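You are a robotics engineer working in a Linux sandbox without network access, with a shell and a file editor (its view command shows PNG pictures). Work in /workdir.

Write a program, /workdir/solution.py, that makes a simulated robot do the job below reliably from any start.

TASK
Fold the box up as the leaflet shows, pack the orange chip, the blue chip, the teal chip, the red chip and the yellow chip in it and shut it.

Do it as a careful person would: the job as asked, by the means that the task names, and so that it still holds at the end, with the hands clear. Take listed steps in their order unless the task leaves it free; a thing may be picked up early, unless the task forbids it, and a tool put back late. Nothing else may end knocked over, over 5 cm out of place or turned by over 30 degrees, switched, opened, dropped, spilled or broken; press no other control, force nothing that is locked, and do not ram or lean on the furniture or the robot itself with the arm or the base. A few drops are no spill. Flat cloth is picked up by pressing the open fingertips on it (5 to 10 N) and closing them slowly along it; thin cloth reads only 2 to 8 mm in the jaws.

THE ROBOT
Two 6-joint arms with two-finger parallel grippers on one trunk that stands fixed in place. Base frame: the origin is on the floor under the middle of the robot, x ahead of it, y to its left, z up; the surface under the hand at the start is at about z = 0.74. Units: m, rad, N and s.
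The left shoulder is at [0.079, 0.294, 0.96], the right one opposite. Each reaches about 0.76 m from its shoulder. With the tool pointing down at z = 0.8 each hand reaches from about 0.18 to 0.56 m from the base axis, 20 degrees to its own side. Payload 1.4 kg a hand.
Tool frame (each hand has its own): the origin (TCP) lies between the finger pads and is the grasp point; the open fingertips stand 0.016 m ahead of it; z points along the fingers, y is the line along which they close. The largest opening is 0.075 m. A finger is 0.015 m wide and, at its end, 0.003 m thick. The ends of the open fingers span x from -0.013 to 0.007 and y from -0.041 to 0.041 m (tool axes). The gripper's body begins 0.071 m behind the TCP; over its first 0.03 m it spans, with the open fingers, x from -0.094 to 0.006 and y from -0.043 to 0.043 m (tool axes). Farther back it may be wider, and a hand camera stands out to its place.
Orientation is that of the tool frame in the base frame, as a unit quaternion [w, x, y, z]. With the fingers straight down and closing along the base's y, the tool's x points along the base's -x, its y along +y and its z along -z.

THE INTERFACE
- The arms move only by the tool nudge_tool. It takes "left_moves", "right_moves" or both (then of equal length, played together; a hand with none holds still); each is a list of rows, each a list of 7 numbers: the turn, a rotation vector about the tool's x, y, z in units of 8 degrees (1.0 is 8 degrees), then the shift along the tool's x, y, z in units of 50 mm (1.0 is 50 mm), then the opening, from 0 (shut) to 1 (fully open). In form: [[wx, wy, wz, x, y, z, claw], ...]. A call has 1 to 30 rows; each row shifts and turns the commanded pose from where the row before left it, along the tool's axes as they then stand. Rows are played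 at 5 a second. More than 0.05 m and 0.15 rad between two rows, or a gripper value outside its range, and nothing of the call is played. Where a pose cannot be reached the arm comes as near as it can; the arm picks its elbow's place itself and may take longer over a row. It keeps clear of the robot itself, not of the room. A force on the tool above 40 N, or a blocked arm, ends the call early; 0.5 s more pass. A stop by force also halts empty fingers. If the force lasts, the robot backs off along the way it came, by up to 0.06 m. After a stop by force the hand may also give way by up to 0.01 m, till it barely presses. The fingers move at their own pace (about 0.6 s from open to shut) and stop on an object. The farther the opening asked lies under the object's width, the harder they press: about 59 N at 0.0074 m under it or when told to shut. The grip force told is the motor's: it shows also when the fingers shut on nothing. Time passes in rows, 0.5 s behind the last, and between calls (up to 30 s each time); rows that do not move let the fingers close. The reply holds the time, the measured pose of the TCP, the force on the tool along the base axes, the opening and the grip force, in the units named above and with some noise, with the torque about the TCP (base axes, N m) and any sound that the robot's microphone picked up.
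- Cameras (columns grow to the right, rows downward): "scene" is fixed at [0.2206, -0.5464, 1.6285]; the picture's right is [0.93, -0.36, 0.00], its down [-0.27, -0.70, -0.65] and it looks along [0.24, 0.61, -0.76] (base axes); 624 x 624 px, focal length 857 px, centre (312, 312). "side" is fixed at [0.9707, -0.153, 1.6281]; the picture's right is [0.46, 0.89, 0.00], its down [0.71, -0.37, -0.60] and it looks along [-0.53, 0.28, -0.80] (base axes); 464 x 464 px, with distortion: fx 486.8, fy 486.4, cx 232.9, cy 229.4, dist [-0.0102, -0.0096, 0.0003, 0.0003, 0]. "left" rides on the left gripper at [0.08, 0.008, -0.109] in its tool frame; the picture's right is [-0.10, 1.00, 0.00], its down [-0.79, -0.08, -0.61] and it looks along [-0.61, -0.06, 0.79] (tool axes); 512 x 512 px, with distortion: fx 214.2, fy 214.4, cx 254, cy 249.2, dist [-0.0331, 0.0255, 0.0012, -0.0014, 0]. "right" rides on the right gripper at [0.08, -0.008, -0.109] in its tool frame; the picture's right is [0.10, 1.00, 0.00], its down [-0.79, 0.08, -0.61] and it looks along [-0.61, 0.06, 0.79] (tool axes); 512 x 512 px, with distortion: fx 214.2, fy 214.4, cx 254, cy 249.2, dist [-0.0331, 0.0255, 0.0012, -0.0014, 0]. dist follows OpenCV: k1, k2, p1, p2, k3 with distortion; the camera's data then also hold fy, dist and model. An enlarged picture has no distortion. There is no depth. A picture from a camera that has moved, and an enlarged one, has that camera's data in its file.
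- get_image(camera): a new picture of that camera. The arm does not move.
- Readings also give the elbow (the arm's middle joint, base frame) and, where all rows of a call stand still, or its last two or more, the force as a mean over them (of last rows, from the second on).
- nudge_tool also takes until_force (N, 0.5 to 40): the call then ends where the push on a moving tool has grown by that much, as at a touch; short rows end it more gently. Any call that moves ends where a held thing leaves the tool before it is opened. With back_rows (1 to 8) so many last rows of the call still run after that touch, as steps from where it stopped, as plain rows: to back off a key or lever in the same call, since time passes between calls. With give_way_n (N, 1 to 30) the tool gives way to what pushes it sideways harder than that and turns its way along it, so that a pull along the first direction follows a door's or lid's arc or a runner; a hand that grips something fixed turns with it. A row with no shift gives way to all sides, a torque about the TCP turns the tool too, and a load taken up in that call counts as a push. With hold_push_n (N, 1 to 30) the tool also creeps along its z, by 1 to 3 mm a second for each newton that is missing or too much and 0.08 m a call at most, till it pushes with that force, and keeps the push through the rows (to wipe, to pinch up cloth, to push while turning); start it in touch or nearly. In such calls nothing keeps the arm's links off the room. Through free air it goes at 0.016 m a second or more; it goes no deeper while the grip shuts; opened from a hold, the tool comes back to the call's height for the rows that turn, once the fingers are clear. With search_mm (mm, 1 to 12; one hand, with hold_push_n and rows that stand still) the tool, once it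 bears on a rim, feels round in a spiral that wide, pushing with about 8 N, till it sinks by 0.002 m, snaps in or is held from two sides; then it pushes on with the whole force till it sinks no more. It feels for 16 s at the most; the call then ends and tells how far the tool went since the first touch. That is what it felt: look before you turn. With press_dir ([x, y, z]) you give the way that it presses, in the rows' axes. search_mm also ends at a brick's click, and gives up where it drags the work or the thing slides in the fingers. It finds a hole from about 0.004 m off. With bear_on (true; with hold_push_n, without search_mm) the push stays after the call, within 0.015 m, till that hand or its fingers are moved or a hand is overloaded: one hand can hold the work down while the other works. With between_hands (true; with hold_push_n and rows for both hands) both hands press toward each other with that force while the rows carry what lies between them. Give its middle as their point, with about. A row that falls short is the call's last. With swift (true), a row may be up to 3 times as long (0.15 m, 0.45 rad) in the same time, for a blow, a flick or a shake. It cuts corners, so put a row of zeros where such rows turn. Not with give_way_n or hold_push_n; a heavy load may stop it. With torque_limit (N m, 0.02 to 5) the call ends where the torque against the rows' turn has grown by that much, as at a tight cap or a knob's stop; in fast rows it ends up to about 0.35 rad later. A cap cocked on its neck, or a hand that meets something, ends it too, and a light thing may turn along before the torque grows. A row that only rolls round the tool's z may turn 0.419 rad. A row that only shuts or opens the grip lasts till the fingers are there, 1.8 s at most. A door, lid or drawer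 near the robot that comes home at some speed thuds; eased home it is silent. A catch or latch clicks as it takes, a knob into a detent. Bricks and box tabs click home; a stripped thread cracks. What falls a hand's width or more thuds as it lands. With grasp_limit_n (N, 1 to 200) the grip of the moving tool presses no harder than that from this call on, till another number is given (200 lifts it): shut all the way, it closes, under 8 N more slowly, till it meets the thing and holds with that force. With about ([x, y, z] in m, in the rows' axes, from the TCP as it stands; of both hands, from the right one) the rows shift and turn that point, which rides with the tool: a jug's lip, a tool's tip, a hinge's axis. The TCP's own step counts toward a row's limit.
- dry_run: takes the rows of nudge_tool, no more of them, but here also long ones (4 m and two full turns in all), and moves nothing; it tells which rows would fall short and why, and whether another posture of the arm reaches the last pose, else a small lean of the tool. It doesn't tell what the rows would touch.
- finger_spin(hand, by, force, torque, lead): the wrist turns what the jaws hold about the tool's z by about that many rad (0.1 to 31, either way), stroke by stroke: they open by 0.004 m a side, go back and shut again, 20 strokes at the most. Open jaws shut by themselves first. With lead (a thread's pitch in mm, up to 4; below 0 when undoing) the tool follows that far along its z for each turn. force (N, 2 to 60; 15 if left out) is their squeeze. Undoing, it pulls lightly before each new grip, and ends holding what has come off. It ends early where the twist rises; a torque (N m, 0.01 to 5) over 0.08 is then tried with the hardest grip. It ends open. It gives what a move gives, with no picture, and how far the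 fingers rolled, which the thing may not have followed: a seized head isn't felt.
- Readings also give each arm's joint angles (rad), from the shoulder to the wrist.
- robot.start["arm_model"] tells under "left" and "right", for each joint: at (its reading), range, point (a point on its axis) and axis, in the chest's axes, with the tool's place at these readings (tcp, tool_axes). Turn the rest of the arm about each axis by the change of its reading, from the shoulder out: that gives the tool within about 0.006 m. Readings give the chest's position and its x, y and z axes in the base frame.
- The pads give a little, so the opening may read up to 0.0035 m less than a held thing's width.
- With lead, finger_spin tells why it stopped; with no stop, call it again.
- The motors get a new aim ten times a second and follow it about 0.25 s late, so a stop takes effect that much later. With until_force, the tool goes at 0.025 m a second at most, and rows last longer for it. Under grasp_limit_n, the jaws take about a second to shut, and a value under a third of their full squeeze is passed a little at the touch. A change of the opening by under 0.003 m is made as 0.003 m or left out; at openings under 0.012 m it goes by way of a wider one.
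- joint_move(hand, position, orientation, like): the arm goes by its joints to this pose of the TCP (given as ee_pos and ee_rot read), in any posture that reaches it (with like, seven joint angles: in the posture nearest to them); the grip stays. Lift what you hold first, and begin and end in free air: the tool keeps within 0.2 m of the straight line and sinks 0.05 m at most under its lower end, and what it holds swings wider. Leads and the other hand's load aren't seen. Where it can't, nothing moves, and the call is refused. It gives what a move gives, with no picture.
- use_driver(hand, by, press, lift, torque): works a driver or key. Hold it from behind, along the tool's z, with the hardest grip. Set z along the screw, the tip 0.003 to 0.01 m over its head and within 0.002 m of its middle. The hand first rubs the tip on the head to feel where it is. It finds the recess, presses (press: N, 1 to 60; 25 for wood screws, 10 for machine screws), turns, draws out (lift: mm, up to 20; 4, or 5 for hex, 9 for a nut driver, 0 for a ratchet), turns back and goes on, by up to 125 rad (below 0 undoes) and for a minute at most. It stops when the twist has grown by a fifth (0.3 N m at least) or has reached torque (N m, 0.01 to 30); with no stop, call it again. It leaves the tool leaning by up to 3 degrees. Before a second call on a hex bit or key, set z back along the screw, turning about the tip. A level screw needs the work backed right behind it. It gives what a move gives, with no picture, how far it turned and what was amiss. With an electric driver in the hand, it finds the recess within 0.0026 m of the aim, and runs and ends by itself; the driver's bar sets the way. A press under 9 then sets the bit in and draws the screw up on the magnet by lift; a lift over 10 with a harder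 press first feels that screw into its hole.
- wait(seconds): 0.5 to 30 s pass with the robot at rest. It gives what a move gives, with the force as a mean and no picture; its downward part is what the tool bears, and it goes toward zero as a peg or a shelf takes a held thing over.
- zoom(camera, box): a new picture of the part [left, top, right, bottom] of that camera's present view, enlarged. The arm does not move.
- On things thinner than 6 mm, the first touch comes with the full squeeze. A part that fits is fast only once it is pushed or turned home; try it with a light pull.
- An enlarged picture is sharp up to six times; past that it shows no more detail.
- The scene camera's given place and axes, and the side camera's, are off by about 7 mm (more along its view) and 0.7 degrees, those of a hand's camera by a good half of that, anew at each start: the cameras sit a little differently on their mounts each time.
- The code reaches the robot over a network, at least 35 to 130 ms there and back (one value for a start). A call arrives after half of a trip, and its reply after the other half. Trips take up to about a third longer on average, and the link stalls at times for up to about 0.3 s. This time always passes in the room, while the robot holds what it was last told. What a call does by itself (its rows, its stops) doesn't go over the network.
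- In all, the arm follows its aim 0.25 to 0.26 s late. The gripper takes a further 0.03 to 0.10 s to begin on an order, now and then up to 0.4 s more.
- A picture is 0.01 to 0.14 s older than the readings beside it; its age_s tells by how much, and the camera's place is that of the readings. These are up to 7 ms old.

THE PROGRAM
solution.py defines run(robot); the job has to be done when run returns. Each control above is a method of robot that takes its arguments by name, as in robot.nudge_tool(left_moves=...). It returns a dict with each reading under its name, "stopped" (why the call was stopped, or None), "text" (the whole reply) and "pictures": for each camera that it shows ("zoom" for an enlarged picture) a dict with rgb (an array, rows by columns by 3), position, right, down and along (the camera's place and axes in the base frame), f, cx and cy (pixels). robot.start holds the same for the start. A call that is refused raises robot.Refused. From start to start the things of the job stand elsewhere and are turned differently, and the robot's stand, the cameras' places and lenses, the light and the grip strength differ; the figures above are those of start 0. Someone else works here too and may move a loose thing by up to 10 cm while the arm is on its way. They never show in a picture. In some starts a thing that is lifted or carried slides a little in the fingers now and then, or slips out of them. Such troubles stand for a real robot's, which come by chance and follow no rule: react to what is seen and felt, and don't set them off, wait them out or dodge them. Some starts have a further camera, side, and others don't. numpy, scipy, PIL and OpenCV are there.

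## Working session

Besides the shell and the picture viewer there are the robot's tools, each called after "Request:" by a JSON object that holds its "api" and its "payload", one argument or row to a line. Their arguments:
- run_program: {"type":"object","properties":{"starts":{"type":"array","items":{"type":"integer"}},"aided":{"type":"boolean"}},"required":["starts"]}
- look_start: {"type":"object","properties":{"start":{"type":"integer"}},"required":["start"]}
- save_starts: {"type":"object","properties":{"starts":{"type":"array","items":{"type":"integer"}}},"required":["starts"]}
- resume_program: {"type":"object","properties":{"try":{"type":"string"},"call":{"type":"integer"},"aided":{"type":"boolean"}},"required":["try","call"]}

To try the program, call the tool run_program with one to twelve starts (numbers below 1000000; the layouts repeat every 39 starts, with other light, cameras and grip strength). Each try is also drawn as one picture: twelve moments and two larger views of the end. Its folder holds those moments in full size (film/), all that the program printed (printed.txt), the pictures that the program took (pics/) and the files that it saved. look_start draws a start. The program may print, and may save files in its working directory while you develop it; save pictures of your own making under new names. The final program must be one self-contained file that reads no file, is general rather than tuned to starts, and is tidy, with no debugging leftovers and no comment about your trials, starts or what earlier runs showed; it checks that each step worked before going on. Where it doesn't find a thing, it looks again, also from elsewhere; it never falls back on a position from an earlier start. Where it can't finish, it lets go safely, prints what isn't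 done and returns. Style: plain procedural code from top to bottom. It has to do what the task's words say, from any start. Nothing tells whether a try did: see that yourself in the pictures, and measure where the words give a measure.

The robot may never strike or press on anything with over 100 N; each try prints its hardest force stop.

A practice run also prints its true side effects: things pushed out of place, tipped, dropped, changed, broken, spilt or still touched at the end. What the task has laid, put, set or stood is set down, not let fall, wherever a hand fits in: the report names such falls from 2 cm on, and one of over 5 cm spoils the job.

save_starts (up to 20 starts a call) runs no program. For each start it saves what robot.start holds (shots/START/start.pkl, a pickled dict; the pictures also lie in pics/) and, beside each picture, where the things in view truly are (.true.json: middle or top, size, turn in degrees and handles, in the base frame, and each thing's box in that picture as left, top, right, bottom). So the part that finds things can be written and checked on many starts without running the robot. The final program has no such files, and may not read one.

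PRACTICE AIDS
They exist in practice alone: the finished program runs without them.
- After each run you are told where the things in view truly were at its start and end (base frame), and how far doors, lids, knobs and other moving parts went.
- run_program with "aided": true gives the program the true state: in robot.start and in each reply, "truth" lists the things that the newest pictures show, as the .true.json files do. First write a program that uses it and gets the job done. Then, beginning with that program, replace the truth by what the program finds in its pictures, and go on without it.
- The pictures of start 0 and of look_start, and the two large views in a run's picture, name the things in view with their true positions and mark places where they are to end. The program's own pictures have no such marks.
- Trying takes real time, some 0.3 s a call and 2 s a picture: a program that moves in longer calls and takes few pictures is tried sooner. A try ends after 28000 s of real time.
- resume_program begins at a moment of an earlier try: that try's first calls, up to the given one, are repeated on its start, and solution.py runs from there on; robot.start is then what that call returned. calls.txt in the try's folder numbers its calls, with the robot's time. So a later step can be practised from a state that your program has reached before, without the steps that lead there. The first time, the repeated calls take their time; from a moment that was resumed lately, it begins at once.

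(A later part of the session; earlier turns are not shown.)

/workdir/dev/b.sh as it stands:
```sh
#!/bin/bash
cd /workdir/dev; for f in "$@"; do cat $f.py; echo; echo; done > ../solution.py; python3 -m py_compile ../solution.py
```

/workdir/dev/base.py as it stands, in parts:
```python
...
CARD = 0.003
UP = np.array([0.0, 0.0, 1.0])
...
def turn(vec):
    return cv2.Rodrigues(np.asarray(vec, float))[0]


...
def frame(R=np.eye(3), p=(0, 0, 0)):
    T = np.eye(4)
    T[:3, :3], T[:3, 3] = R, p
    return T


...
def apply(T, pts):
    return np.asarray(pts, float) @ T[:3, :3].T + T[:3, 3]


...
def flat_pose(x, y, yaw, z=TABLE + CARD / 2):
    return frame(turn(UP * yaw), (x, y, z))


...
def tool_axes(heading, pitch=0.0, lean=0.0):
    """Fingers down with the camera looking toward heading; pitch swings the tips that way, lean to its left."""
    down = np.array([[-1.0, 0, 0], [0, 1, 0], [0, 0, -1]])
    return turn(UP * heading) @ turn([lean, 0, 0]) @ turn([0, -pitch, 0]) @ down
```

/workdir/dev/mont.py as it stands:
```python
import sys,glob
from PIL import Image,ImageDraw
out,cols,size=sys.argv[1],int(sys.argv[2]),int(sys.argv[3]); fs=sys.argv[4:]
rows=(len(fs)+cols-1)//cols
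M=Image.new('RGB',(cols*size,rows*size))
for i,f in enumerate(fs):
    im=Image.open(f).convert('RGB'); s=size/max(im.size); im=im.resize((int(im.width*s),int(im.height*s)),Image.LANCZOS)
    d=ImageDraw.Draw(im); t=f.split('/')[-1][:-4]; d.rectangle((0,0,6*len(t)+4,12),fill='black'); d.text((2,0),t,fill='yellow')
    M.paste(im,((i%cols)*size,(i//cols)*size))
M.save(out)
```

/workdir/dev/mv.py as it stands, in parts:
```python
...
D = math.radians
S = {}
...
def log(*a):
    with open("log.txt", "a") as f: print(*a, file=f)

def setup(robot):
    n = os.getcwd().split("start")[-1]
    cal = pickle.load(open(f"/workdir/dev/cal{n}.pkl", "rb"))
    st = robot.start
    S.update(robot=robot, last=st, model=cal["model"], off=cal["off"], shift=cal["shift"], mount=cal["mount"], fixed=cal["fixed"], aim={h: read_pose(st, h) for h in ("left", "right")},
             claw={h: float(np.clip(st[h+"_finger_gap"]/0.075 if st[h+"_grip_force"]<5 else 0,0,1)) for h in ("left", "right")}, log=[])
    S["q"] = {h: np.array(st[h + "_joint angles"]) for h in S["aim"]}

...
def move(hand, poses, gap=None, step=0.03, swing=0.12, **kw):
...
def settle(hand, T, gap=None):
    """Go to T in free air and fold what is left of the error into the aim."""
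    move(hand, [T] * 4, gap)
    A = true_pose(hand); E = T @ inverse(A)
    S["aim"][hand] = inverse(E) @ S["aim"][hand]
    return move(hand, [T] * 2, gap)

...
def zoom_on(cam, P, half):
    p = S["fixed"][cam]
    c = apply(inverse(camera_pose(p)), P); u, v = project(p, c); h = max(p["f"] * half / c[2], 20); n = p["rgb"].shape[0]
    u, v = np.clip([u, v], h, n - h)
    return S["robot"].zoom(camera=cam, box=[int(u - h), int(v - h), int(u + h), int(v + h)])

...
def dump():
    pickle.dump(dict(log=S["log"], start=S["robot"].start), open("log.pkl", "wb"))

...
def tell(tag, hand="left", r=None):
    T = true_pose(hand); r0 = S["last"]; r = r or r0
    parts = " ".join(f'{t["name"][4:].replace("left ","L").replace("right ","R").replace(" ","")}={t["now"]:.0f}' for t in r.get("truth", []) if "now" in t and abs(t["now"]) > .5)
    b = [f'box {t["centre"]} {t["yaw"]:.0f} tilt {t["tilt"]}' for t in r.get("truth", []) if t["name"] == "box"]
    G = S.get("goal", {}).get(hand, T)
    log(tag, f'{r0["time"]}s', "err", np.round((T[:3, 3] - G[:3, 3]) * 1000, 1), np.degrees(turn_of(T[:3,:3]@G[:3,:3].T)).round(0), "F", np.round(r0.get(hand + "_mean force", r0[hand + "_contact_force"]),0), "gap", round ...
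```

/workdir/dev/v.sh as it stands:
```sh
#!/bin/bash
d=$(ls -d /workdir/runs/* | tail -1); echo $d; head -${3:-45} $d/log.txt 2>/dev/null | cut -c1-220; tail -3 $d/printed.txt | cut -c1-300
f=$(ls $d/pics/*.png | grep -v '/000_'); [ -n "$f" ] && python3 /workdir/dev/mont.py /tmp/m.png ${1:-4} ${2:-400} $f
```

```bash
cd /workdir/dev; cat see.py mkcal.py mv0.py e1.py dbg.py; ls /workdir/start0/pics /workdir/shots/12 /workdir/shots/12/pics; cat /workdir/shots/12/pics/000_scene.true.json | head -c 3000
```

```text
def outline_samples(spacing=0.004):
    """Points along the cut edges and creases of every panel: (panel, x, y, outward x, outward y, is a crease)."""
    names, out = list(PANELS), []
    for k, (name, (parent, point, axis, poly)) in enumerate(PANELS.items()):
        lines = [(point, axis)] if parent else []
        kids = [(p, a, q) for par, p, a, q in PANELS.values() if par == name]
        for ring in [poly] + (SLOTS if name == "base" else []):
            for a, b in zip(ring, np.roll(ring, -1, 0)):
                length = np.linalg.norm(b - a)
                along = (b - a) / length
                n = int(length / spacing + 0.3)
                for t in (np.arange(n) + 0.5) / max(n, 1):
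                    p = a + (b - a) * t
                    fold = -1
                    for j, other in enumerate(names):
                        par, pt, ax, q = PANELS[other]
                        if par and (other == name or par == name) and abs(along @ ax[:2]) > 0.99:
                            d = p - pt[:2]
                            if abs(d[0] * ax[1] - d[1] * ax[0]) < 0.0005 and abs(cv2.pointPolygonTest(np.float32(q * 1000), tuple(p * 1000), True)) < 0.6:
                                fold = j
                    out.append((k, *p, along[1], -along[0], fold))
    return np.array(out)


SAMPLES = outline_samples()
NAMES = list(PANELS)
CHAIN = np.zeros((len(NAMES), len(NAMES)), bool)
for _k, _name in enumerate(NAMES):
    if PANELS[_name][0]:
        CHAIN[_k] = CHAIN[NAMES.index(PANELS[_name][0])]
        CHAIN[_k, _k] = True


def colour_planes(pic):
    """Log brightness and two log colour ratios of a picture."""
    if "planes" not in pic:
        g = np.log(cv2.GaussianBlur(pic["rgb"].astype(np.float32), (0, 0), 0.7) + 8)
        pic["planes"] = np.dstack([g.mean(2), g[..., 2] - g[..., 0], g[..., 1] - g[..., 0]])
    return pic["planes"]


def inside(poly, pts):
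    x, y = pts[:, :1], pts[:, 1:2]
    (x0, y0), (x1, y1) = poly.T, np.roll(poly, -1, 0).T
    cross = ((y0 > y) != (y1 > y)) & (x < (x1 - x0) * (y - y0) / (y1 - y0 + 1e-12) + x0)
    return cross.sum(1) % 2 == 1


def sample_grid(img, uv):
    return cv2.remap(img, uv[..., 0].astype(np.float32), uv[..., 1].astype(np.float32), cv2.INTER_LINEAR, borderMode=cv2.BORDER_REPLICATE)


def fit_flat(pic, cam, box, ranges=(28, 20, 14, 9, 6, 4, 3, 2), prior=(0.1, 0.02)):
    """Camera pose that lays the flat blank's outline on the picture."""
    s = SAMPLES[SAMPLES[:, 5] < 0]
    pts = apply(box, np.c_[s[:, 1:3], np.full(len(s), CARD / 2)])
    out = np.c_[s[:, 3:5], np.zeros(len(s))] @ box[:3, :3].T
    probe = s[:, 1:3] + 0.008 * s[:, 3:5]
    free = ~np.any([inside(p[3], probe) for p in PANELS.values()], 0)
    planes, size, cam0 = colour_planes(pic), pic["rgb"].shape[0], cam
    for reach in ranges:
        c = apply(inverse(cam), pts)
        uv = project(pic, c)
        side = np.cross(UP, out) @ cam[:3, :3]
        t = project(pic, c + 0.001 * side) - uv
        n = np.c_[t[:, 1], -t[:, 0]] / (np.linalg.norm(t, axis=1, keepdims=True) + 1e-9)
        n *= np.sign(np.sum(n * (project(pic, c + 0.001 * out @ cam[:3, :3]) - uv), 1))[:, None]
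        ok = (c[:, 2] > 0.03) & (uv.min(1) > 4) & (uv.max(1) < size - 5) & (free | (reach <= 3))
        if ok.sum() < 20:
            return cam, 0, 0
        c, uv, n = c[ok], uv[ok], n[ok]
        w = 3 if reach > 6 else 1
        steps = np.arange(-reach - w, reach + w + 0.1, 0.5)
        prof = sample_grid(planes, uv[:, None] + steps[None, :, None] * n[:, None])
        k = 2 * w
        cum = np.cumsum(prof, 1)
        inner = (cum[:, k:-k] - prof[:, k:-k] - np.concatenate([np.zeros_like(cum[:, :1]), cum[:, :-2 * k - 1]], 1)) / k
        outer = (cum[:, 2 * k:] - cum[:, k:-k]) / k
        d = inner - outer
        level = np.percentile(planes[::4, ::4, 0], 70)
        score = np.clip(d[..., 1], 0, .35) + (0.5 * np.clip(d[..., 0], 0, .6) if reach <= 6 else 0)
        score = score + 0.02 * (d[..., 1] + d[..., 0])
        score *= inner[..., 0] > level - 0.6
        if reach > 6:
            score *= outer[..., 0] > level - 0.8
        score *= np.exp(-0.5 * (steps[k:-k] / (1.5 * reach)) ** 2)
        best = score.argmax(1)
        off, top = steps[k:-k][best], score.max(1)
        good = top > 0.08
        J = np.stack([np.sum(n * (project(pic, c + 1e-5 * v) - uv), 1) / 1e-5 for v in np.eye(3)], 1)
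        J = np.c_[np.cross(J, c), -J]
        x = np.zeros(6)
        e0 = inverse(cam0) @ cam
        e0 = np.r_[turn_of(e0[:3, :3]), e0[:3, 3]]
        P = np.diag(1 / np.repeat(prior, 3) ** 2)
        for scale in (1, 0.6, 0.4, 0.3, 0.25):
            sig = max(scale * reach, 0.6)
            wt = good / (1 + ((off - J @ x) / sig) ** 2) ** 2 / (2 * sig) ** 2
            x = np.linalg.solve(J.T @ (J * wt[:, None]) + P, J.T @ (wt * off) - P @ e0)
        cam = cam @ frame(turn(x[:3]), x[3:])
    hit = good & (abs(off - J @ x) < 1.0)
    return cam, hit.sum(), ok.sum()
import sys
for f in 'base mv see dbg'.split(): exec(open(f'/workdir/dev/{f}.py').read())
from scipy.optimize import least_squares
run=sys.argv[1]; L=pickle.load(open(f'/workdir/runs/{run}/log.pkl','rb')); st=L['start']; B=true_box(st); S['model']=st['arm_model']
cal=dict(model=st['arm_model'],off={},shift={},mount={},fixed={c:st['pictures'][c] for c in('scene','side')})
for hand in ('left','right'):
    m=st['arm_model'][hand]; M0=inverse(read_pose(st,hand))@camera_pose(st['pictures'][hand]); R=[]
    for e in L['log']:
        if e['cam']!=hand: continue
        c0=camera_pose(e['pic']); c,h,n=fit_flat(e['pic'],c0,B)
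        if h>150: q=ik(hand,c0@inverse(M0),e['state'][hand+'_joint angles'])[0]; R.append((q,sag(m,q),c))
    def f(x):
        out=[]
        for q,g,c in R:
            q2=q.copy(); q2[IDX]+=x[:6]+g; T=CHEST@arm_pose(m,q2)[0]
            Tt=B@frame(turn(UP*x[14]),[x[12],x[13],0])@inverse(B)@c@inverse(frame(turn(x[6:9]),x[9:12])@M0)
            out.append(np.r_[np.degrees(turn_of(Tt[:3,:3]@T[:3,:3].T))*3,(Tt[:3,3]-T[:3,3])*1000])
        return np.r_[np.ravel(out),x[:6]/.05,x[6:9]/.01,x[9:12]/.004,x[12:14]/.01,x[14]/.005]
    s=least_squares(f,np.zeros(15),loss='cauchy'); o=s.fun[:len(R)*6].reshape(-1,6)
    print(hand,'mad deg',np.median(abs(o[:,:3]),0)/3,'mm',np.median(abs(o[:,3:]),0),'off',np.degrees(s.x[:6]),'mnt',np.degrees(s.x[6:9]),s.x[9:12]*1000,s.x[12:]*1000)
    cal['shift'][hand]=inverse(B@frame(turn(UP*s.x[14]),[s.x[12],s.x[13],0])@inverse(B))
    cal['off'][hand]=s.x[:6]; cal['mount'][hand]=frame(turn(s.x[6:9]),s.x[9:12])@M0
pickle.dump(cal,open(f'/workdir/dev/cal{run.split("start")[-1]}.pkl','wb'))
import pickle
S = {}
def setup(robot):
    S.update(robot=robot, last=robot.start, aim={h: read_pose(robot.start, h) for h in ("left", "right")},
             claw={h: (robot.start[h+"_finger_gap"]/0.075 if robot.start[h+"_grip_force"]<5 else 0) for h in ("left", "right")}, log=[])
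    for h in S["claw"]: S["claw"][h]=float(np.clip(S["claw"][h],0,1))

def rows_to(a, b, c0, c1, step, swing):
    w = turn_of(a[:3, :3].T @ b[:3, :3])
    n = max(1, math.ceil(np.linalg.norm(b[:3, 3] - a[:3, 3]) / step), math.ceil(np.linalg.norm(w) / swing))
    return [(frame(a[:3, :3] @ turn(w * k / n), a[:3, 3] + (b[:3, 3] - a[:3, 3]) * k / n), c0 + (c1 - c0) * k / n) for k in range(1, n + 1)]

def move(hand, poses, claw=None, step=0.03, swing=0.12, **kw):
    if isinstance(poses, np.ndarray): poses = [poses]
    claws = claw if isinstance(claw, (list, tuple, np.ndarray)) else [S["claw"][hand] if claw is None else claw] * len(poses)
    path, a, c = [], S["aim"][hand], claws[0]
    for b, c1 in zip(poses, claws):
        path += rows_to(a, b, c, c1, step, swing); a, c = b, c1
    for i in range(0, len(path), 30):
        rows, a = [], S["aim"][hand]
        for b, c in path[i:i + 30]:
            d = inverse(a) @ b
            rows.append([*map(float, turn_of(d[:3, :3]) / math.radians(8)), *map(float, d[:3, 3] / 0.05), float(np.clip(c,0,1))]); a = b
        r = S["last"] = S["robot"].nudge_tool(**{hand + "_moves": rows}, **kw)
        S["aim"][hand], S["claw"][hand] = a, float(np.clip(c,0,1))
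        if r["stopped"]:
            S["aim"][hand] = read_pose(r, hand); break
    return r

def snap(cam, tag=""):
    r = S["robot"].get_image(camera=cam)
    S["log"].append(dict(tag=tag, cam=cam, pic=r["pictures"][cam], state={k: v for k, v in S["last"].items() if k != "pictures"}, truth=r.get("truth")))
    return r["pictures"][cam]

def zoom_on(cam, P, half):
    p = S.setdefault("fixed", {}).get(cam) or S["robot"].start["pictures"].get(cam) or S["robot"].get_image(camera=cam)["pictures"][cam]
    S["fixed"][cam] = p
    c = apply(inverse(camera_pose(p)), P); u, v = project(p, c); h = max(p["f"] * half / c[2], 20); n = p["rgb"].shape[0]
    u, v = np.clip([u, v], h, n - h)
    return S["robot"].zoom(camera=cam, box=[int(u - h), int(v - h), int(u + h), int(v + h)])

def dump():
    pickle.dump(dict(log=S["log"], start=S["robot"].start), open("log.pkl", "wb"))

def true_box(r):
    b = [t for t in r["truth"] if t["name"] == "box"][0]
    return flat_pose(*b["centre"][:2], math.radians(b["yaw"]))

def tell(tag, hand="left"):
    r = S["last"]; T = read_pose(r, hand)
    parts = {t["name"][4:].replace("left ","L").replace("right ","R"): t["now"] for t in r.get("truth", []) if "now" in t and abs(t["now"]) > .5}
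    b = [(t["centre"], t["yaw"], t["tilt"]) for t in r.get("truth", []) if t["name"] == "box"]
    print(tag, "t", r["time"], "err", np.round((T[:3, 3] - S["aim"][hand][:3, 3]) * 1000, 1), "z", r[hand+"_ee_pos"][2], "F", r.get(hand + "_mean force", r[hand + "_contact_force"]), "gap", r[hand + "_finger_gap"], r[hand+"_grip_force"], r["stopped"] or "", parts, *b, r.get("sound", ""))
def run(robot):
    setup(robot); B = true_box(robot.start); rng = np.random.default_rng(1); D = math.radians
    move("right", frame(tool_axes(0), (0.3, -0.3, 0.95)))
    for hand in ("left", "right"):
        sh = np.array([0.06, 0.3 if hand == "left" else -0.3])
        for i in range(22):
            for k in range(50):
                p = apply(B, [rng.uniform(-.1, .1), rng.uniform(-.13, .2), rng.uniform(.04, .14)])
                az = math.atan2(*(p[:2] - sh)[::-1])
                T = frame(tool_axes(az + D(rng.uniform(-90, 90)), D(rng.uniform(-30, 35)), D(rng.uniform(-30, 30))), p)
                d = inverse(S["aim"][hand]) @ T
                if np.linalg.norm(p[:2] - sh) > .52: continue
                r = robot.dry_run(**{hand + "_moves": [[*map(float, turn_of(d[:3, :3]) / D(8)), *map(float, d[:3, 3] / .05), 1]]})
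                if "short" not in r["text"]: break
            move(hand, [T, T, T], 1); tell(i, hand); snap(hand)
        move(hand, frame(tool_axes(0), (0.3, sh[1], 0.95)))
    dump()
def draw(pic, cam, box, angles={}, colour=(0,255,0), im=None, z=CARD/2):
    im = pic["rgb"].copy() if im is None else im
    F = panel_frames(box, angles)
    for k, n in enumerate(NAMES):
        s = SAMPLES[SAMPLES[:,0]==k]
        c = apply(inverse(cam) @ F[n], np.c_[s[:,1:3], np.full(len(s), z)])
        for u, v in project(pic, c[c[:,2]>.02]):
            if 0<=u<im.shape[1]-1 and 0<=v<im.shape[0]-1: cv2.circle(im,(int(u*4),int(v*4)),3,colour,-1,cv2.LINE_AA,2)
    return im
def grid(ims, cols, out, size=None):
    size = size or ims[0].shape[0]; rows=(len(ims)+cols-1)//cols; M=np.zeros((rows*size,cols*size,3),np.uint8)
    for i,im in enumerate(ims): M[i//cols*size:(i//cols+1)*size,i%cols*size:(i%cols+1)*size]=cv2.resize(im,(size,size),interpolation=cv2.INTER_AREA)
    cv2.imwrite(out,M[...,::-1])
np.set_printoptions(precision=2,suppress=True,linewidth=200)
/workdir/shots/12:
pics
start.pkl

/workdir/shots/12/pics:
000_left.json
000_left.png
000_left.true.json
000_right.json
000_right.png
000_right.true.json
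000_scene.json
000_scene.png
000_scene.true.json
000_side.json
000_side.png
000_side.true.json

/workdir/start0/pics:
000_left.json
000_left.png
000_right.json
000_right.png
000_scene.json
000_scene.png
000_side.json
000_side.png
{"time_s": 0.0, "things": [{"name": "box", "centre": [0.392, 0.09, 0.741], "size": [0.193, 0.138, 0.003], "yaw": 3.0, "tilt": 0, "foot_top_z": [0.74, 0.743], "box": [274, 301, 391, 425]}, {"name": "orange chip", "centre": [0.257, -0.189, 0.757], "size": [0.05, 0.05, 0.016], "yaw": -89.0, "tilt": 0, "foot_top_z": [0.749, 0.765], "box": [195, 230, 233, 262]}, {"name": "box inside", "top": [0.392, 0.092, 0.743], "size": [0.166, 0.101], "yaw": 3.0}, {"name": "blue chip", "centre": [0.297, -0.281, 0.757], "size": [0.05, 0.05, 0.016], "yaw": -94.0, "tilt": 0, "foot_top_z": [0.749, 0.765], "box": [138, 231, 179, 265]}, {"name": "teal chip", "centre": [0.345, -0.193, 0.757], "size": [0.05, 0.05, 0.016], "yaw": -92.0, "tilt": 0, "foot_top_z": [0.749, 0.765], "box": [170, 264, 210, 299]}, {"name": "red chip", "centre": [0.385, -0.284, 0.757], "size": [0.05, 0.05, 0.016], "yaw": -88.0, "tilt": 0, "foot_top_z": [0.749, 0.765], "box": [111, 267, 152, 302]}, {"name": "yellow chip", "centre": [0.433, -0.196, 0.757], "size": [0.05, 0.05, 0.016], "yaw": -95.0, "tilt": 0, "foot_top_z": [0.749, 0.765], "box": [141, 302, 185, 340]}, {"name": "chip board", "centre": [0.343, -0.238, 0.744], "size": [0.18, 0.26, 0.009], "yaw": -92.0, "tilt": 0, "foot_top_z": [0.74, 0.749], "box": [83, 212, 248, 355]}, {"name": "box left front ear", "centre": [0.278, -0.011, 0.741], "handles": [[0.289, -0.033, 0.741]], "moves": "turns", "axis": [-1.0, -0.06, 0.0], "pivot": [0.276, 0.017, 0.741], "now": -0.0, "shut_open": [90.0, 0.0], "box": [282, 277, 321, 300]}, {"name": "box left side",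 "centre": [0.273, 0.083, 0.741], "moves": "turns", "axis": [-0.06, 1.0, 0.0], "pivot": [0.295, 0.084, 0.741], "now": 0.0, "shut_open": [90.0, 0.0], "box": [314, 281, 396, 321]}, {"name": "box front wall", "centre": [0.397, -0.002, 0.741], "moves": "turns", "axis": [-1.0, -0.06, 0.0], "pivot": [0.396, 0.021, 0.741], "now": -0.0, "shut_open": [90.0, 0.0], "box": [246, 294, 312, 399]}, {"name": "box wall top", "centre": [0.398, -0.028, 0.741], "moves": "turns", "axis": [-1.0, -0.06, 0.0], "pivot": [0.398, -0.024, 0.741], "now": -0.0, "shut_open": [90.0, 0.0], "box": [244, 295, 286, 390]}, {"name": "box inner wall", "centre": [0.4, -0.053, 0.741], "handles": [[0.401, -0.067, 0.741]], "moves": "turns", "axis": [-1.0, -0.06, 0.0], "pivot": [0.399, -0.031, 0.741], "now": 0.0, "shut_open": [90.0, 0.0], "box": [219, 290, 283, 389]}, {"name": "box left back ear", "centre": [0.268, 0.174, 0.741], "handles": [[0.276, 0.194, 0.741]], "moves": "turns", "axis": [1.0, 0.06, 0.0], "pivot": [0.268, 0.149, 0.741], "now": 0.0, "shut_open": [90.0, 0.0], "box": [390, 301, 424, 328]}, {"name": "yellow cloth", "centre": [0.461, -0.409, 0.757], "corners": [[0.337, -0.405, 0.749], [0.532, -0.489, 0.752], [0.551, -0.377, 0.766], [0.384, -0.36, 0.743]], "top_z": 0.791, "own_corners": [[0.449, -0.427, 0.754], [0.337, -0.405, 0.749], [0.501, -0.349, 0.741], [0.576, -0.455, 0.741]], "lies_open": 0.28, "box": [0, 248, 97, 348]}, {"na
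```

View /workdir/start0/pics/000_scene.png

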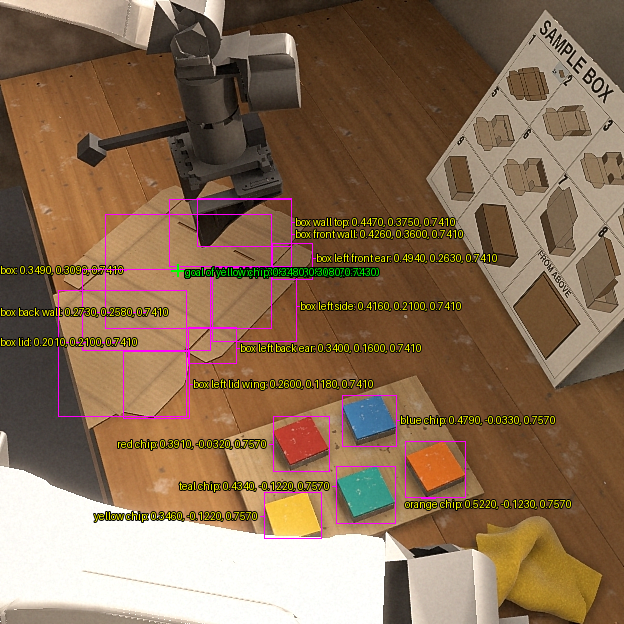

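```bash
cd /workdir/dev; cat > g.py <<'EOF'
TIP = 0.016
def lifted(T, dz): return frame(T[:3, :3], T[:3, 3] + [0, 0, dz])
def back(T, d): return T @ frame(p=(0, 0, -d))
def wrap(a): return (a + math.pi) % (2 * math.pi) - math.pi
def yaw_of(B): return math.atan2(B[1, 0], B[0, 0])
ANG = {}
def angle(name):
    for t in S["last"]["truth"]:
        if "now" in t: ANG[t["name"][4:]] = t["now"]
    return ANG.get(name, float("nan"))
def box():
    for t in S["last"]["truth"]:
        if t["name"] == "box": S["box"] = flat_pose(*t["centre"][:2], math.radians(t["yaw"])); S["tilt"] = t["tilt"]
    return S["box"]
def peek(P, half=.05, cam="side"):
    S["last"] = dict(S["last"], truth=zoom_on(cam, P, half)["truth"])
def crease(B, x, y, out): return B @ frame(turn(UP * D(out)), (x, y, 0))
def radial(p, h="left"): return math.atan2(p[1] - (.3 if h == "left" else -.3), p[0] - .06)
def best_side(C, h="left"): return 1 if math.sin(radial(C[:3, 3], h) - yaw_of(C)) > 0 else -1
def astride(C, side, d, psi, g, dz=0):
    """Inner fingertip d inside the crease on the card, hand rolled inward by psi."""
    R = turn([0, -psi, 0]) @ tool_axes(side * math.pi / 2)
    return C @ frame(R, np.array([-d + g / 2 * math.cos(psi), 0, CARD / 2 + dz + g / 2 * math.sin(psi)]) - R[:, 2] * TIP)
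def st(name, h="left"):
    r = S["last"]; box()
    return f'{angle(name):.0f}/g{r[h + "_finger_gap"]*1000:.0f}/G{r[h + "_grip_force"]:.0f}/N{r[h + "_contact_force"][2]:.0f}' + (f'/tilt{S["tilt"]}' if S["tilt"] else "")
def slide(goal, at=(0, .03, 0), h="left", press=.007):
    B = box(); dy = wrap(yaw_of(goal) - yaw_of(B)); p0, p1 = apply(B, at), apply(goal, at)
    hd = (radial(p0) + radial(p1)) / 2 - dy / 2
    def pose(t, dz): return frame(tool_axes(hd + dy * t), p0 + (p1 - p0) * t + UP * (CARD / 2 + TIP + dz))
    move(h, pose(0, .04), .06); settle(h, pose(0, .008))
    move(h, [pose(0, -press)] * 2); move(h, [pose(t, -press) for t in np.linspace(0, 1, 6)], step=.015, swing=.08); tell("slid")
    move(h, pose(1, .05)); B = box(); log("box", B[:2, 3], math.degrees(yaw_of(B)))
def first(name, place, L, dz=-.008, d=.009, h="left"):
    C = crease(box(), *place); s = best_side(C); out = []
    def at(d, r, th, dz):
        a = math.atan2(r * math.sin(D(th)) - CARD, d + r * math.cos(D(th))); g = math.hypot(r * math.sin(D(th)) - CARD, d + r * math.cos(D(th)))
        return astride(C, s, d, a, g, dz), g
    def go(d, e, th, n=1):
        T, g = at(d, L + e, th, dz); move(h, [T] * n, g); out.append(st(name)); return g
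    T, g = at(d + .006, L + .004, 0, .008)
    move(h, lifted(T, .05), g); settle(h, T, g)
    go(d + .006, .004, 0, 3); go(d + .003, .001, 0); go(d + .0015, -.0005, 0); g = go(d, -.002, 2)
    for ths in ((5, 9, 13, 18), (23, 28, 32)):
        Ts = [at(d, L - .001, th, dz)[0] for th in ths]; move(h, Ts, g); out.append(st(name))
    move(h, [lifted(Ts[-1], .010)], g + .01); move(h, lifted(Ts[-1], .04), .07)
    log("first", name, *out, "rest", angle(name))
def roll(name, place, L, d=.02, top=45, dz=-.008, pre=.003, h="left"):
    C = crease(box(), *place); s = best_side(C); out = []; th = D(angle(name))
    g0 = d + L * math.cos(th); psi0 = -max(0, .010 - L * math.sin(th)) * .3 / g0
    depth = L * math.sin(th - psi0) - d * math.sin(psi0)
    def gap(psi): return d * math.cos(psi) + math.sqrt(max(L * L - (depth + d * math.sin(psi)) ** 2, 1e-4))
    T = astride(C, s, d + .003, psi0, g0 + .007, .008)
    move(h, lifted(T, .05), g0 + .007); settle(h, T)
    move(h, [lifted(T, dz - .008)] * 3); out.append(st(name))
    g = g0 - pre; move(h, [astride(C, s, d, psi0, g0, dz)] * 2, g); out.append(st(name))
    for part in np.array_split(np.arange(psi0 + D(4), D(top), D(4)), 4):
        Ts, gs = [], []
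        for psi in part:
            if gap(psi) - pre < g - .002: g = min(g - .0031, gap(psi) - pre)
            Ts.append(astride(C, s, d, psi, gap(psi), dz)); gs.append(g)
        move(h, Ts, gs); out.append(f"{math.degrees(psi):.0f}:" + st(name))
    move(h, [astride(C, s, d, psi - D(15), min(.075, g + .022), .004)], min(.075, g + .022)); move(h, astride(C, s, d, 0, .075, .06), .075)
    log("roll", name, *out, "rest", angle(name), box()[:2, 3])
def pinch(name, place, L, tops, hold=0, h="left"):
    C = crease(box(), *place); s = best_side(C); out = []; th = D(angle(name)); d = .008
    g0 = d + max(L * math.cos(th), 0) + .008
    T = astride(C, s, d, 0, g0, .008); move(h, lifted(T, .05), g0); settle(h, T)
    def held(a, r=.012):
        R = turn([0, -(a - math.pi / 2), 0]) @ tool_axes(s * math.pi / 2)
        return C @ frame(R, -R[:, 2] * (TIP + r))
    gs = np.linspace(g0, .004, 6)
    for g, dd in zip(gs, np.linspace(d, .002, 6)): move(h, astride(C, s, dd, 0, g, .002), g); out.append(st(name))
    move(h, [held(D(90), .006)] * 2, 0); out.append(st(name))
    a0 = 90
    for top in tops:
        move(h, [held(D(a), .006) for a in np.linspace(a0, top, 6)], 0); out.append(f"{top}:" + st(name))
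        if hold: S["last"] = S["robot"].wait(seconds=hold); out.append("held " + st(name))
        move(h, [held(D(a), .006) for a in np.linspace(top, top - 20, 4)], 0); out.append(st(name)); a0 = top - 20
        move(h, [held(D(a0), .006)] * 3, .02); out.append("rest " + st(name))
        if top != tops[-1]: move(h, [held(D(a0), .006)] * 3, 0)
    move(h, back(held(D(a0), .006), .06))
    log("pinch", name, *out, "rest", angle(name), box()[:2, 3])
EOF
cat > e4.py <<'EOF'
def run(robot):
    setup(robot); box()
    slide(flat_pose(.40, .25, 0))
    for name, place in (("left side", (-.0965, 0, 180)), ("right side", (.0965, 0, 0))):
        peek(crease(box(), *place)[:3, 3])
        first(name, place, .045)
        for k in range(3):
            if angle(name) > 50: break
            roll(name, place, .045)
        pinch(name, place, .045, (100, 115), hold=0 if name[0] == "l" else 5)
        peek(crease(box(), *place)[:3, 3], .12)
EOF
./b.sh base mv g e4
```

```text
(no output)
```

Request:
{"api": "run_program", "payload": {
  "starts": [12],
  "aided": true
}}

```text
start 12: the program crashed; ended at 162 s after 115 calls; force stops 1, the hardest at 40 N; side effects: none; picture: runs/023_start12/film.png
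truly, at the start (base frame, m): box middle [0.392, 0.09, 0.741], turned 3.0 degrees; orange chip middle [0.257, -0.189, 0.757], turned -89.0 degrees; box inside top [0.392, 0.092, 0.743], turned 3.0 degrees; blue chip middle [0.297, -0.281, 0.757], turned -94.0 degrees; teal chip middle [0.345, -0.193, 0.757], turned -92.0 degrees; red chip middle [0.385, -0.284, 0.757], turned -88.0 degrees; yellow chip middle [0.433, -0.196, 0.757], turned -95.0 degrees; chip board middle [0.343, -0.238, 0.744], turned -92.0 degrees; box left front ear middle [0.278, -0.011, 0.741], turned to -0.0 degrees (shut 90.0, open 0.0); box left side middle [0.273, 0.083, 0.741], turned to 0.0 degrees (shut 90.0, open 0.0); box front wall middle [0.397, -0.002, 0.741], turned to -0.0 degrees (shut 90.0, open 0.0); box wall top middle [0.398, -0.028, 0.741], turned to -0.0 degrees (shut 90.0, open 0.0); box inner wall middle [0.4, -0.053, 0.741], turned to 0.0 degrees (shut 90.0, open 0.0); box left back ear middle [0.268, 0.174, 0.741], turned to 0.0 degrees (shut 90.0, open 0.0); yellow cloth middle [0.461, -0.409, 0.757], its own corners [[0.449, -0.427, 0.754], [0.337, -0.405, 0.749], [0.501, -0.349, 0.741], [0.576, -0.455, 0.741]], 28% lying open; box back wall middle [0.386, 0.182, 0.741], turned to -0.0 degrees (shut 90.0, open 0.0)
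truly, at the end (base frame, m): box middle [0.451, 0.235, 0.741], turned 9.0 degrees; orange chip middle [0.257, -0.189, 0.757], turned -89.0 degrees; box inside top [0.451, 0.237, 0.743], turned 9.0 degrees; blue chip middle [0.297, -0.281, 0.757], turned -94.0 degrees; teal chip middle [0.345, -0.193, 0.757], turned -92.0 degrees; red chip middle [0.385, -0.284, 0.757], turned -88.0 degrees; yellow chip middle [0.433, -0.196, 0.757], turned -95.0 degrees; box right side middle [0.569, 0.253, 0.742], turned to 0.1 degrees (shut 90.0, open 0.0); box right back ear middle [0.554, 0.343, 0.742], turned to 0.6 degrees (shut 90.0, open 0.0); box right front ear middle [0.583, 0.16, 0.742], turned to 0.4 degrees (shut 90.0, open 0.0); box front wall middle [0.465, 0.144, 0.742], turned to 0.3 degrees (shut 90.0, open 0.0); box back wall middle [0.437, 0.326, 0.741], turned to 0.0 degrees (shut 90.0, open 0.0); box wall top middle [0.47, 0.119, 0.742], turned to -0.0 degrees (shut 90.0, open 0.0); box inner wall middle [0.473, 0.094, 0.742], turned to -0.0 degrees (shut 90.0, open 0.0); box right lid wing middle [0.53, 0.431, 0.742], turned to 0.0 degrees (shut 90.0, open 0.0); chip board middle [0.343, -0.238, 0.744], turned -92.0 degrees
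truly, parts that move: box left front ear turns from 90 (shut) to 0 (open) degrees: -0 at the start, -0 to -0 on the way, 0 at the end; box left side turns from 90 (shut) to 0 (open) degrees: 0 at the start, 0 to 42.1 on the way, 12.9 at the end; box front wall turns from 90 (shut) to 0 (open) degrees: -0 at the start, -0 to 0.5 on the way, 0.3 at the end; box wall top turns from 90 (shut) to 0 (open) degrees: -0 at the start, -0 to -0 on the way, -0 at the end; box inner wall turns from 90 (shut) to 0 (open) degrees: 0 at the start, 0 to 0 on the way, -0 at the end; box left back ear turns from 90 (shut) to 0 (open) degrees: 0 at the start, 0 to 0.4 on the way, 0.4 at the end; box back wall turns from 90 (shut) to 0 (open) degrees: -0 at the start, -0 to 0.3 on the way, 0 at the end; box right side turns from 90 (shut) to 0 (open) degrees: 0 at the start, -0.3 to 2.6 on the way, 0.1 at the end
Traceback (most recent call last):
  File "solution.py", line 338, in run
    pinch(name, place, .045, (100, 115), hold=0 if name[0] == "l" else 5)
    ~~~~~^^^^^^^^^^^^^^^^^^^^^^^^^^^^^^^^^^^^^^^^^^^^^^^^^^^^^^^^^^^^^^^^
  File "solution.py", line 311, in pinch
    T = astride(C, s, d, 0, g0, .008); move(h, lifted(T, .05), g0); settle(h, T)
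                                       ~~~~^^^^^^^^^^^^^^^^^^^^^^^
  File "solution.py", line 190, in move
    b = to_aim(hand, b); b[:3, 3] += S.setdefault("bias", {}).get(hand, 0)
  File "solution.py", line 177, in to_aim
    if e > .001 or (q < lo).any() or (q > hi).any(): raise RuntimeError(f"out of reach {hand} {T[:3, 3].round(3)} {q.round(2)} {e:.4f}")
                                                     ^^^^^^^^^^^^^^^^^^^^^^^^^^^^^^^^^^^^^^^^^^^^^^^^^^^^^^^^^^^^^^^^^^^^^^^^^^^^^^^^^^^
RuntimeError: out of reach left [0.569 0.254 0.817] [ 0.19  1.38  0.    0.24  1.55  1.62 -1.19] 0.0002
```

```bash
cd /workdir/dev; sed -i 's/cut -c1-220/cut -c1-420/' v.sh; ./v.sh 4 400
```

```text
/workdir/runs/023_start12
slid 9.8s err [ -3.  -14.3   6.1] [-3.  1.  2.] F [-2. -7. 17.] gap 59.2 0.0  Rbackear=1 box [0.401, 0.22, 0.742] 7 tilt 0
box [0.401 0.221] 7.0
first left side 0/g63/G0/N30 0/g59/G6/N28 0/g57/G6/N26 1/g54/G11/N27 18/g53/G6/N22 9/g51/G0/N14 rest 8.9
roll left side 9/g72/G0/N30 9/g62/G1/N27 11:20/g62/G0/N23 23:37/g59/G3/N19 35:13/g55/G0/N13 43:13/g51/G0/N9 rest 13.0 [0.394 0.224]
   > stopped in row 3 (left hand): the force on the tool passed its limit at 40 N (the readings are from after the stop); the commanded pose is now the measured one
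roll left side 13/g70/G0/N2 13/g60/G0/N25 12:13/g60/G0/N19 24:13/g57/G0/N11 36:13/g50/G0/N7 44:13/g50/G0/N5 rest 13.0 [0.388 0.224]
roll left side 13/g70/G0/N27 13/g61/G6/N24 12:29/g60/G0/N20 24:42/g58/G2/N15 36:17/g52/G0/N9 44:17/g48/G0/N4 rest 16.6 [0.388 0.226]
pinch left side 17/g59/G0/N1 17/g48/G0/N1 16/g37/G1/N4 21/g30/G20/N15 26/g24/G50/N26 27/g24/G48/N28 28/g23/G44/N21 100:38/g23/G41/N22 23/g18/G49/N20 rest 17/g20/G0/N2 115:6/g0/G40/N2/tilt1 6/g0/G39/N-0/tilt1 rest 5/g20/G0/N0/tilt1 rest 12.9 [0.432 0.238]
first right side 0/g64/G0/N9 0/g59/G3/N8 1/g56/G5/N10 3/g52/G4/N11 0/g52/G0/N14 0/g51/G0/N19 rest 0.1
roll right side -0/g70/G0/N14 -0/g62/G0/N14 9:0/g62/G0/N14 21:0/g59/G0/N15 33:0/g55/G0/N11 41:0/g55/G0/N10 rest 0.1 [0.437 0.237]
roll right side -0/g72/G0/N11 -0/g62/G0/N12 9:0/g62/G0/N12 21:0/g58/G0/N13 33:0/g55/G0/N12 41:0/g55/G0/N9 rest 0.1 [0.444 0.235]
roll right side -0/g72/G0/N9 0/g63/G6/N9 9:0/g61/G0/N12 21:0/g58/G0/N14 33:0/g55/G0/N11 41:0/g55/G0/N9 rest 0.1 [0.451 0.235]
    if e > .001 or (q < lo).any() or (q > hi).any(): raise RuntimeError(f"out of reach {hand} {T[:3, 3].round(3)} {q.round(2)} {e:.4f}")
                                                     ^^^^^^^^^^^^^^^^^^^^^^^^^^^^^^^^^^^^^^^^^^^^^^^^^^^^^^^^^^^^^^^^^^^^^^^^^^^^^^^^^^^
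RuntimeError: out of reach left [0.569 0.254 0.817] [ 0.19  1.38  0.    0.24  1.55  1.62 -1.19] 0.0002
```

```bash
cd /workdir/dev; python3 - <<'EOF'
s=open('mv.py').read()
s=s.replace('''        S["aim"][hand], S["claw"][hand] = a, float(np.clip(c,0,1))
        note''','''        S["aim"][hand], S["claw"][hand] = a, float(np.clip(c,0,1))
        S.setdefault("rec", []).append((hand, a.copy(), {k: v for k, v in r.items() if k not in ("truth", "pictures")}))
        note''')
open('mv.py','w').write(s)
EOF
cat > e4.py <<'EOF'
def run(robot):
    setup(robot); B = box(); h = "left"; rng = np.random.default_rng(0)
    for p, hd, pitch, lean in (((0, .03), 0, 0, 0), ((-.06, .15), 0, 0, 30), ((.06, 0), -90, 0, 35), ((0, .2), 40, 30, 0), ((-.05, .18), 0, -25, -20)):
        R = tool_axes(D(hd), D(pitch), D(lean)); P = apply(B, [*p, .0015]); T = frame(R, P - R[:, 2] * TIP)
        move(h, lifted(T, .04), 0); move(h, [lifted(T, .01)] * 4)
        for dz in (-.002, -.005, -.008, -.005, -.002): move(h, [lifted(T, dz)] * 4); tell(dz)
        for k in range(4): move(h, [frame(T[:3, :3] @ turn(rng.normal(0, .02, 3)), T[:3, 3] + [*rng.normal(0, .004, 2), -.006])] * 4)
        move(h, lifted(T, .04)); B = box()
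    pickle.dump(S["rec"], open("rec.pkl", "wb"))
EOF
./b.sh base mv g e4
```

```text
(no output)
```

Request:
{"api": "run_program", "payload": {
  "starts": [12],
  "aided": true
}}

```text
start 12: the program ran to its end; ended at 94 s after 60 calls; force stops 0; side effects: none; picture: runs/024_start12/film.png
truly, at the start (base frame, m): box middle [0.392, 0.09, 0.741], turned 3.0 degrees; orange chip middle [0.257, -0.189, 0.757], turned -89.0 degrees; box inside top [0.392, 0.092, 0.743], turned 3.0 degrees; blue chip middle [0.297, -0.281, 0.757], turned -94.0 degrees; teal chip middle [0.345, -0.193, 0.757], turned -92.0 degrees; red chip middle [0.385, -0.284, 0.757], turned -88.0 degrees; yellow chip middle [0.433, -0.196, 0.757], turned -95.0 degrees; chip board middle [0.343, -0.238, 0.744], turned -92.0 degrees; box left front ear middle [0.278, -0.011, 0.741], turned to -0.0 degrees (shut 90.0, open 0.0); box left side middle [0.273, 0.083, 0.741], turned to 0.0 degrees (shut 90.0, open 0.0); box front wall middle [0.397, -0.002, 0.741], turned to -0.0 degrees (shut 90.0, open 0.0); box wall top middle [0.398, -0.028, 0.741], turned to -0.0 degrees (shut 90.0, open 0.0); box inner wall middle [0.4, -0.053, 0.741], turned to 0.0 degrees (shut 90.0, open 0.0); box left back ear middle [0.268, 0.174, 0.741], turned to 0.0 degrees (shut 90.0, open 0.0); yellow cloth middle [0.461, -0.409, 0.757], its own corners [[0.449, -0.427, 0.754], [0.337, -0.405, 0.749], [0.501, -0.349, 0.741], [0.576, -0.455, 0.741]], 28% lying open; box back wall middle [0.386, 0.182, 0.741], turned to -0.0 degrees (shut 90.0, open 0.0)
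truly, at the end (base frame, m): box middle [0.387, 0.093, 0.742], turned 4.0 degrees; orange chip middle [0.257, -0.189, 0.757], turned -89.0 degrees; box inside top [0.387, 0.095, 0.743], turned 4.0 degrees; blue chip middle [0.297, -0.281, 0.757], turned -94.0 degrees; teal chip middle [0.345, -0.193, 0.757], turned -92.0 degrees; red chip middle [0.385, -0.284, 0.757], turned -88.0 degrees; yellow chip middle [0.433, -0.196, 0.757], turned -95.0 degrees; box lid middle [0.376, 0.271, 0.741], turned to 0.0 degrees (shut 90.0, open 0.0); box left lid wing middle [0.267, 0.267, 0.742], turned to 0.2 degrees (shut 90.0, open 0.0); box lid flap middle [0.371, 0.353, 0.742], turned to 0.2 degrees (shut 90.0, open 0.0); box back wall middle [0.381, 0.185, 0.742], turned to -0.0 degrees (shut 90.0, open 0.0); box left back ear middle [0.262, 0.177, 0.742], turned to 0.1 degrees (shut 90.0, open 0.0); box right lid wing middle [0.484, 0.28, 0.742], turned to 0.2 degrees (shut 90.0, open 0.0); box right back ear middle [0.5, 0.191, 0.742], turned to 0.0 degrees (shut 90.0, open 0.0); chip board middle [0.343, -0.238, 0.744], turned -92.0 degrees; box left side middle [0.268, 0.086, 0.742], turned to 0.0 degrees (shut 90.0, open 0.0)
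truly, parts that move: box left front ear turns from 90 (shut) to 0 (open) degrees: -0 at the start, -0 to -0 on the way, -0 at the end; box left side turns from 90 (shut) to 0 (open) degrees: 0 at the start, 0 to 0 on the way, 0 at the end; box front wall turns from 90 (shut) to 0 (open) degrees: -0 at the start, -0 to -0 on the way, 0 at the end; box wall top turns from 90 (shut) to 0 (open) degrees: -0 at the start, -0 to -0 on the way, 0 at the end; box inner wall turns from 90 (shut) to 0 (open) degrees: 0 at the start, 0 to 0 on the way, -0 at the end; box left back ear turns from 90 (shut) to 0 (open) degrees: 0 at the start, 0 to 0.1 on the way, 0.1 at the end; box back wall turns from 90 (shut) to 0 (open) degrees: -0 at the start, -0.1 to -0 on the way, -0 at the end; box right side turns from 90 (shut) to 0 (open) degrees: 0 at the start, 0 to 0 on the way, 0 at the end
```

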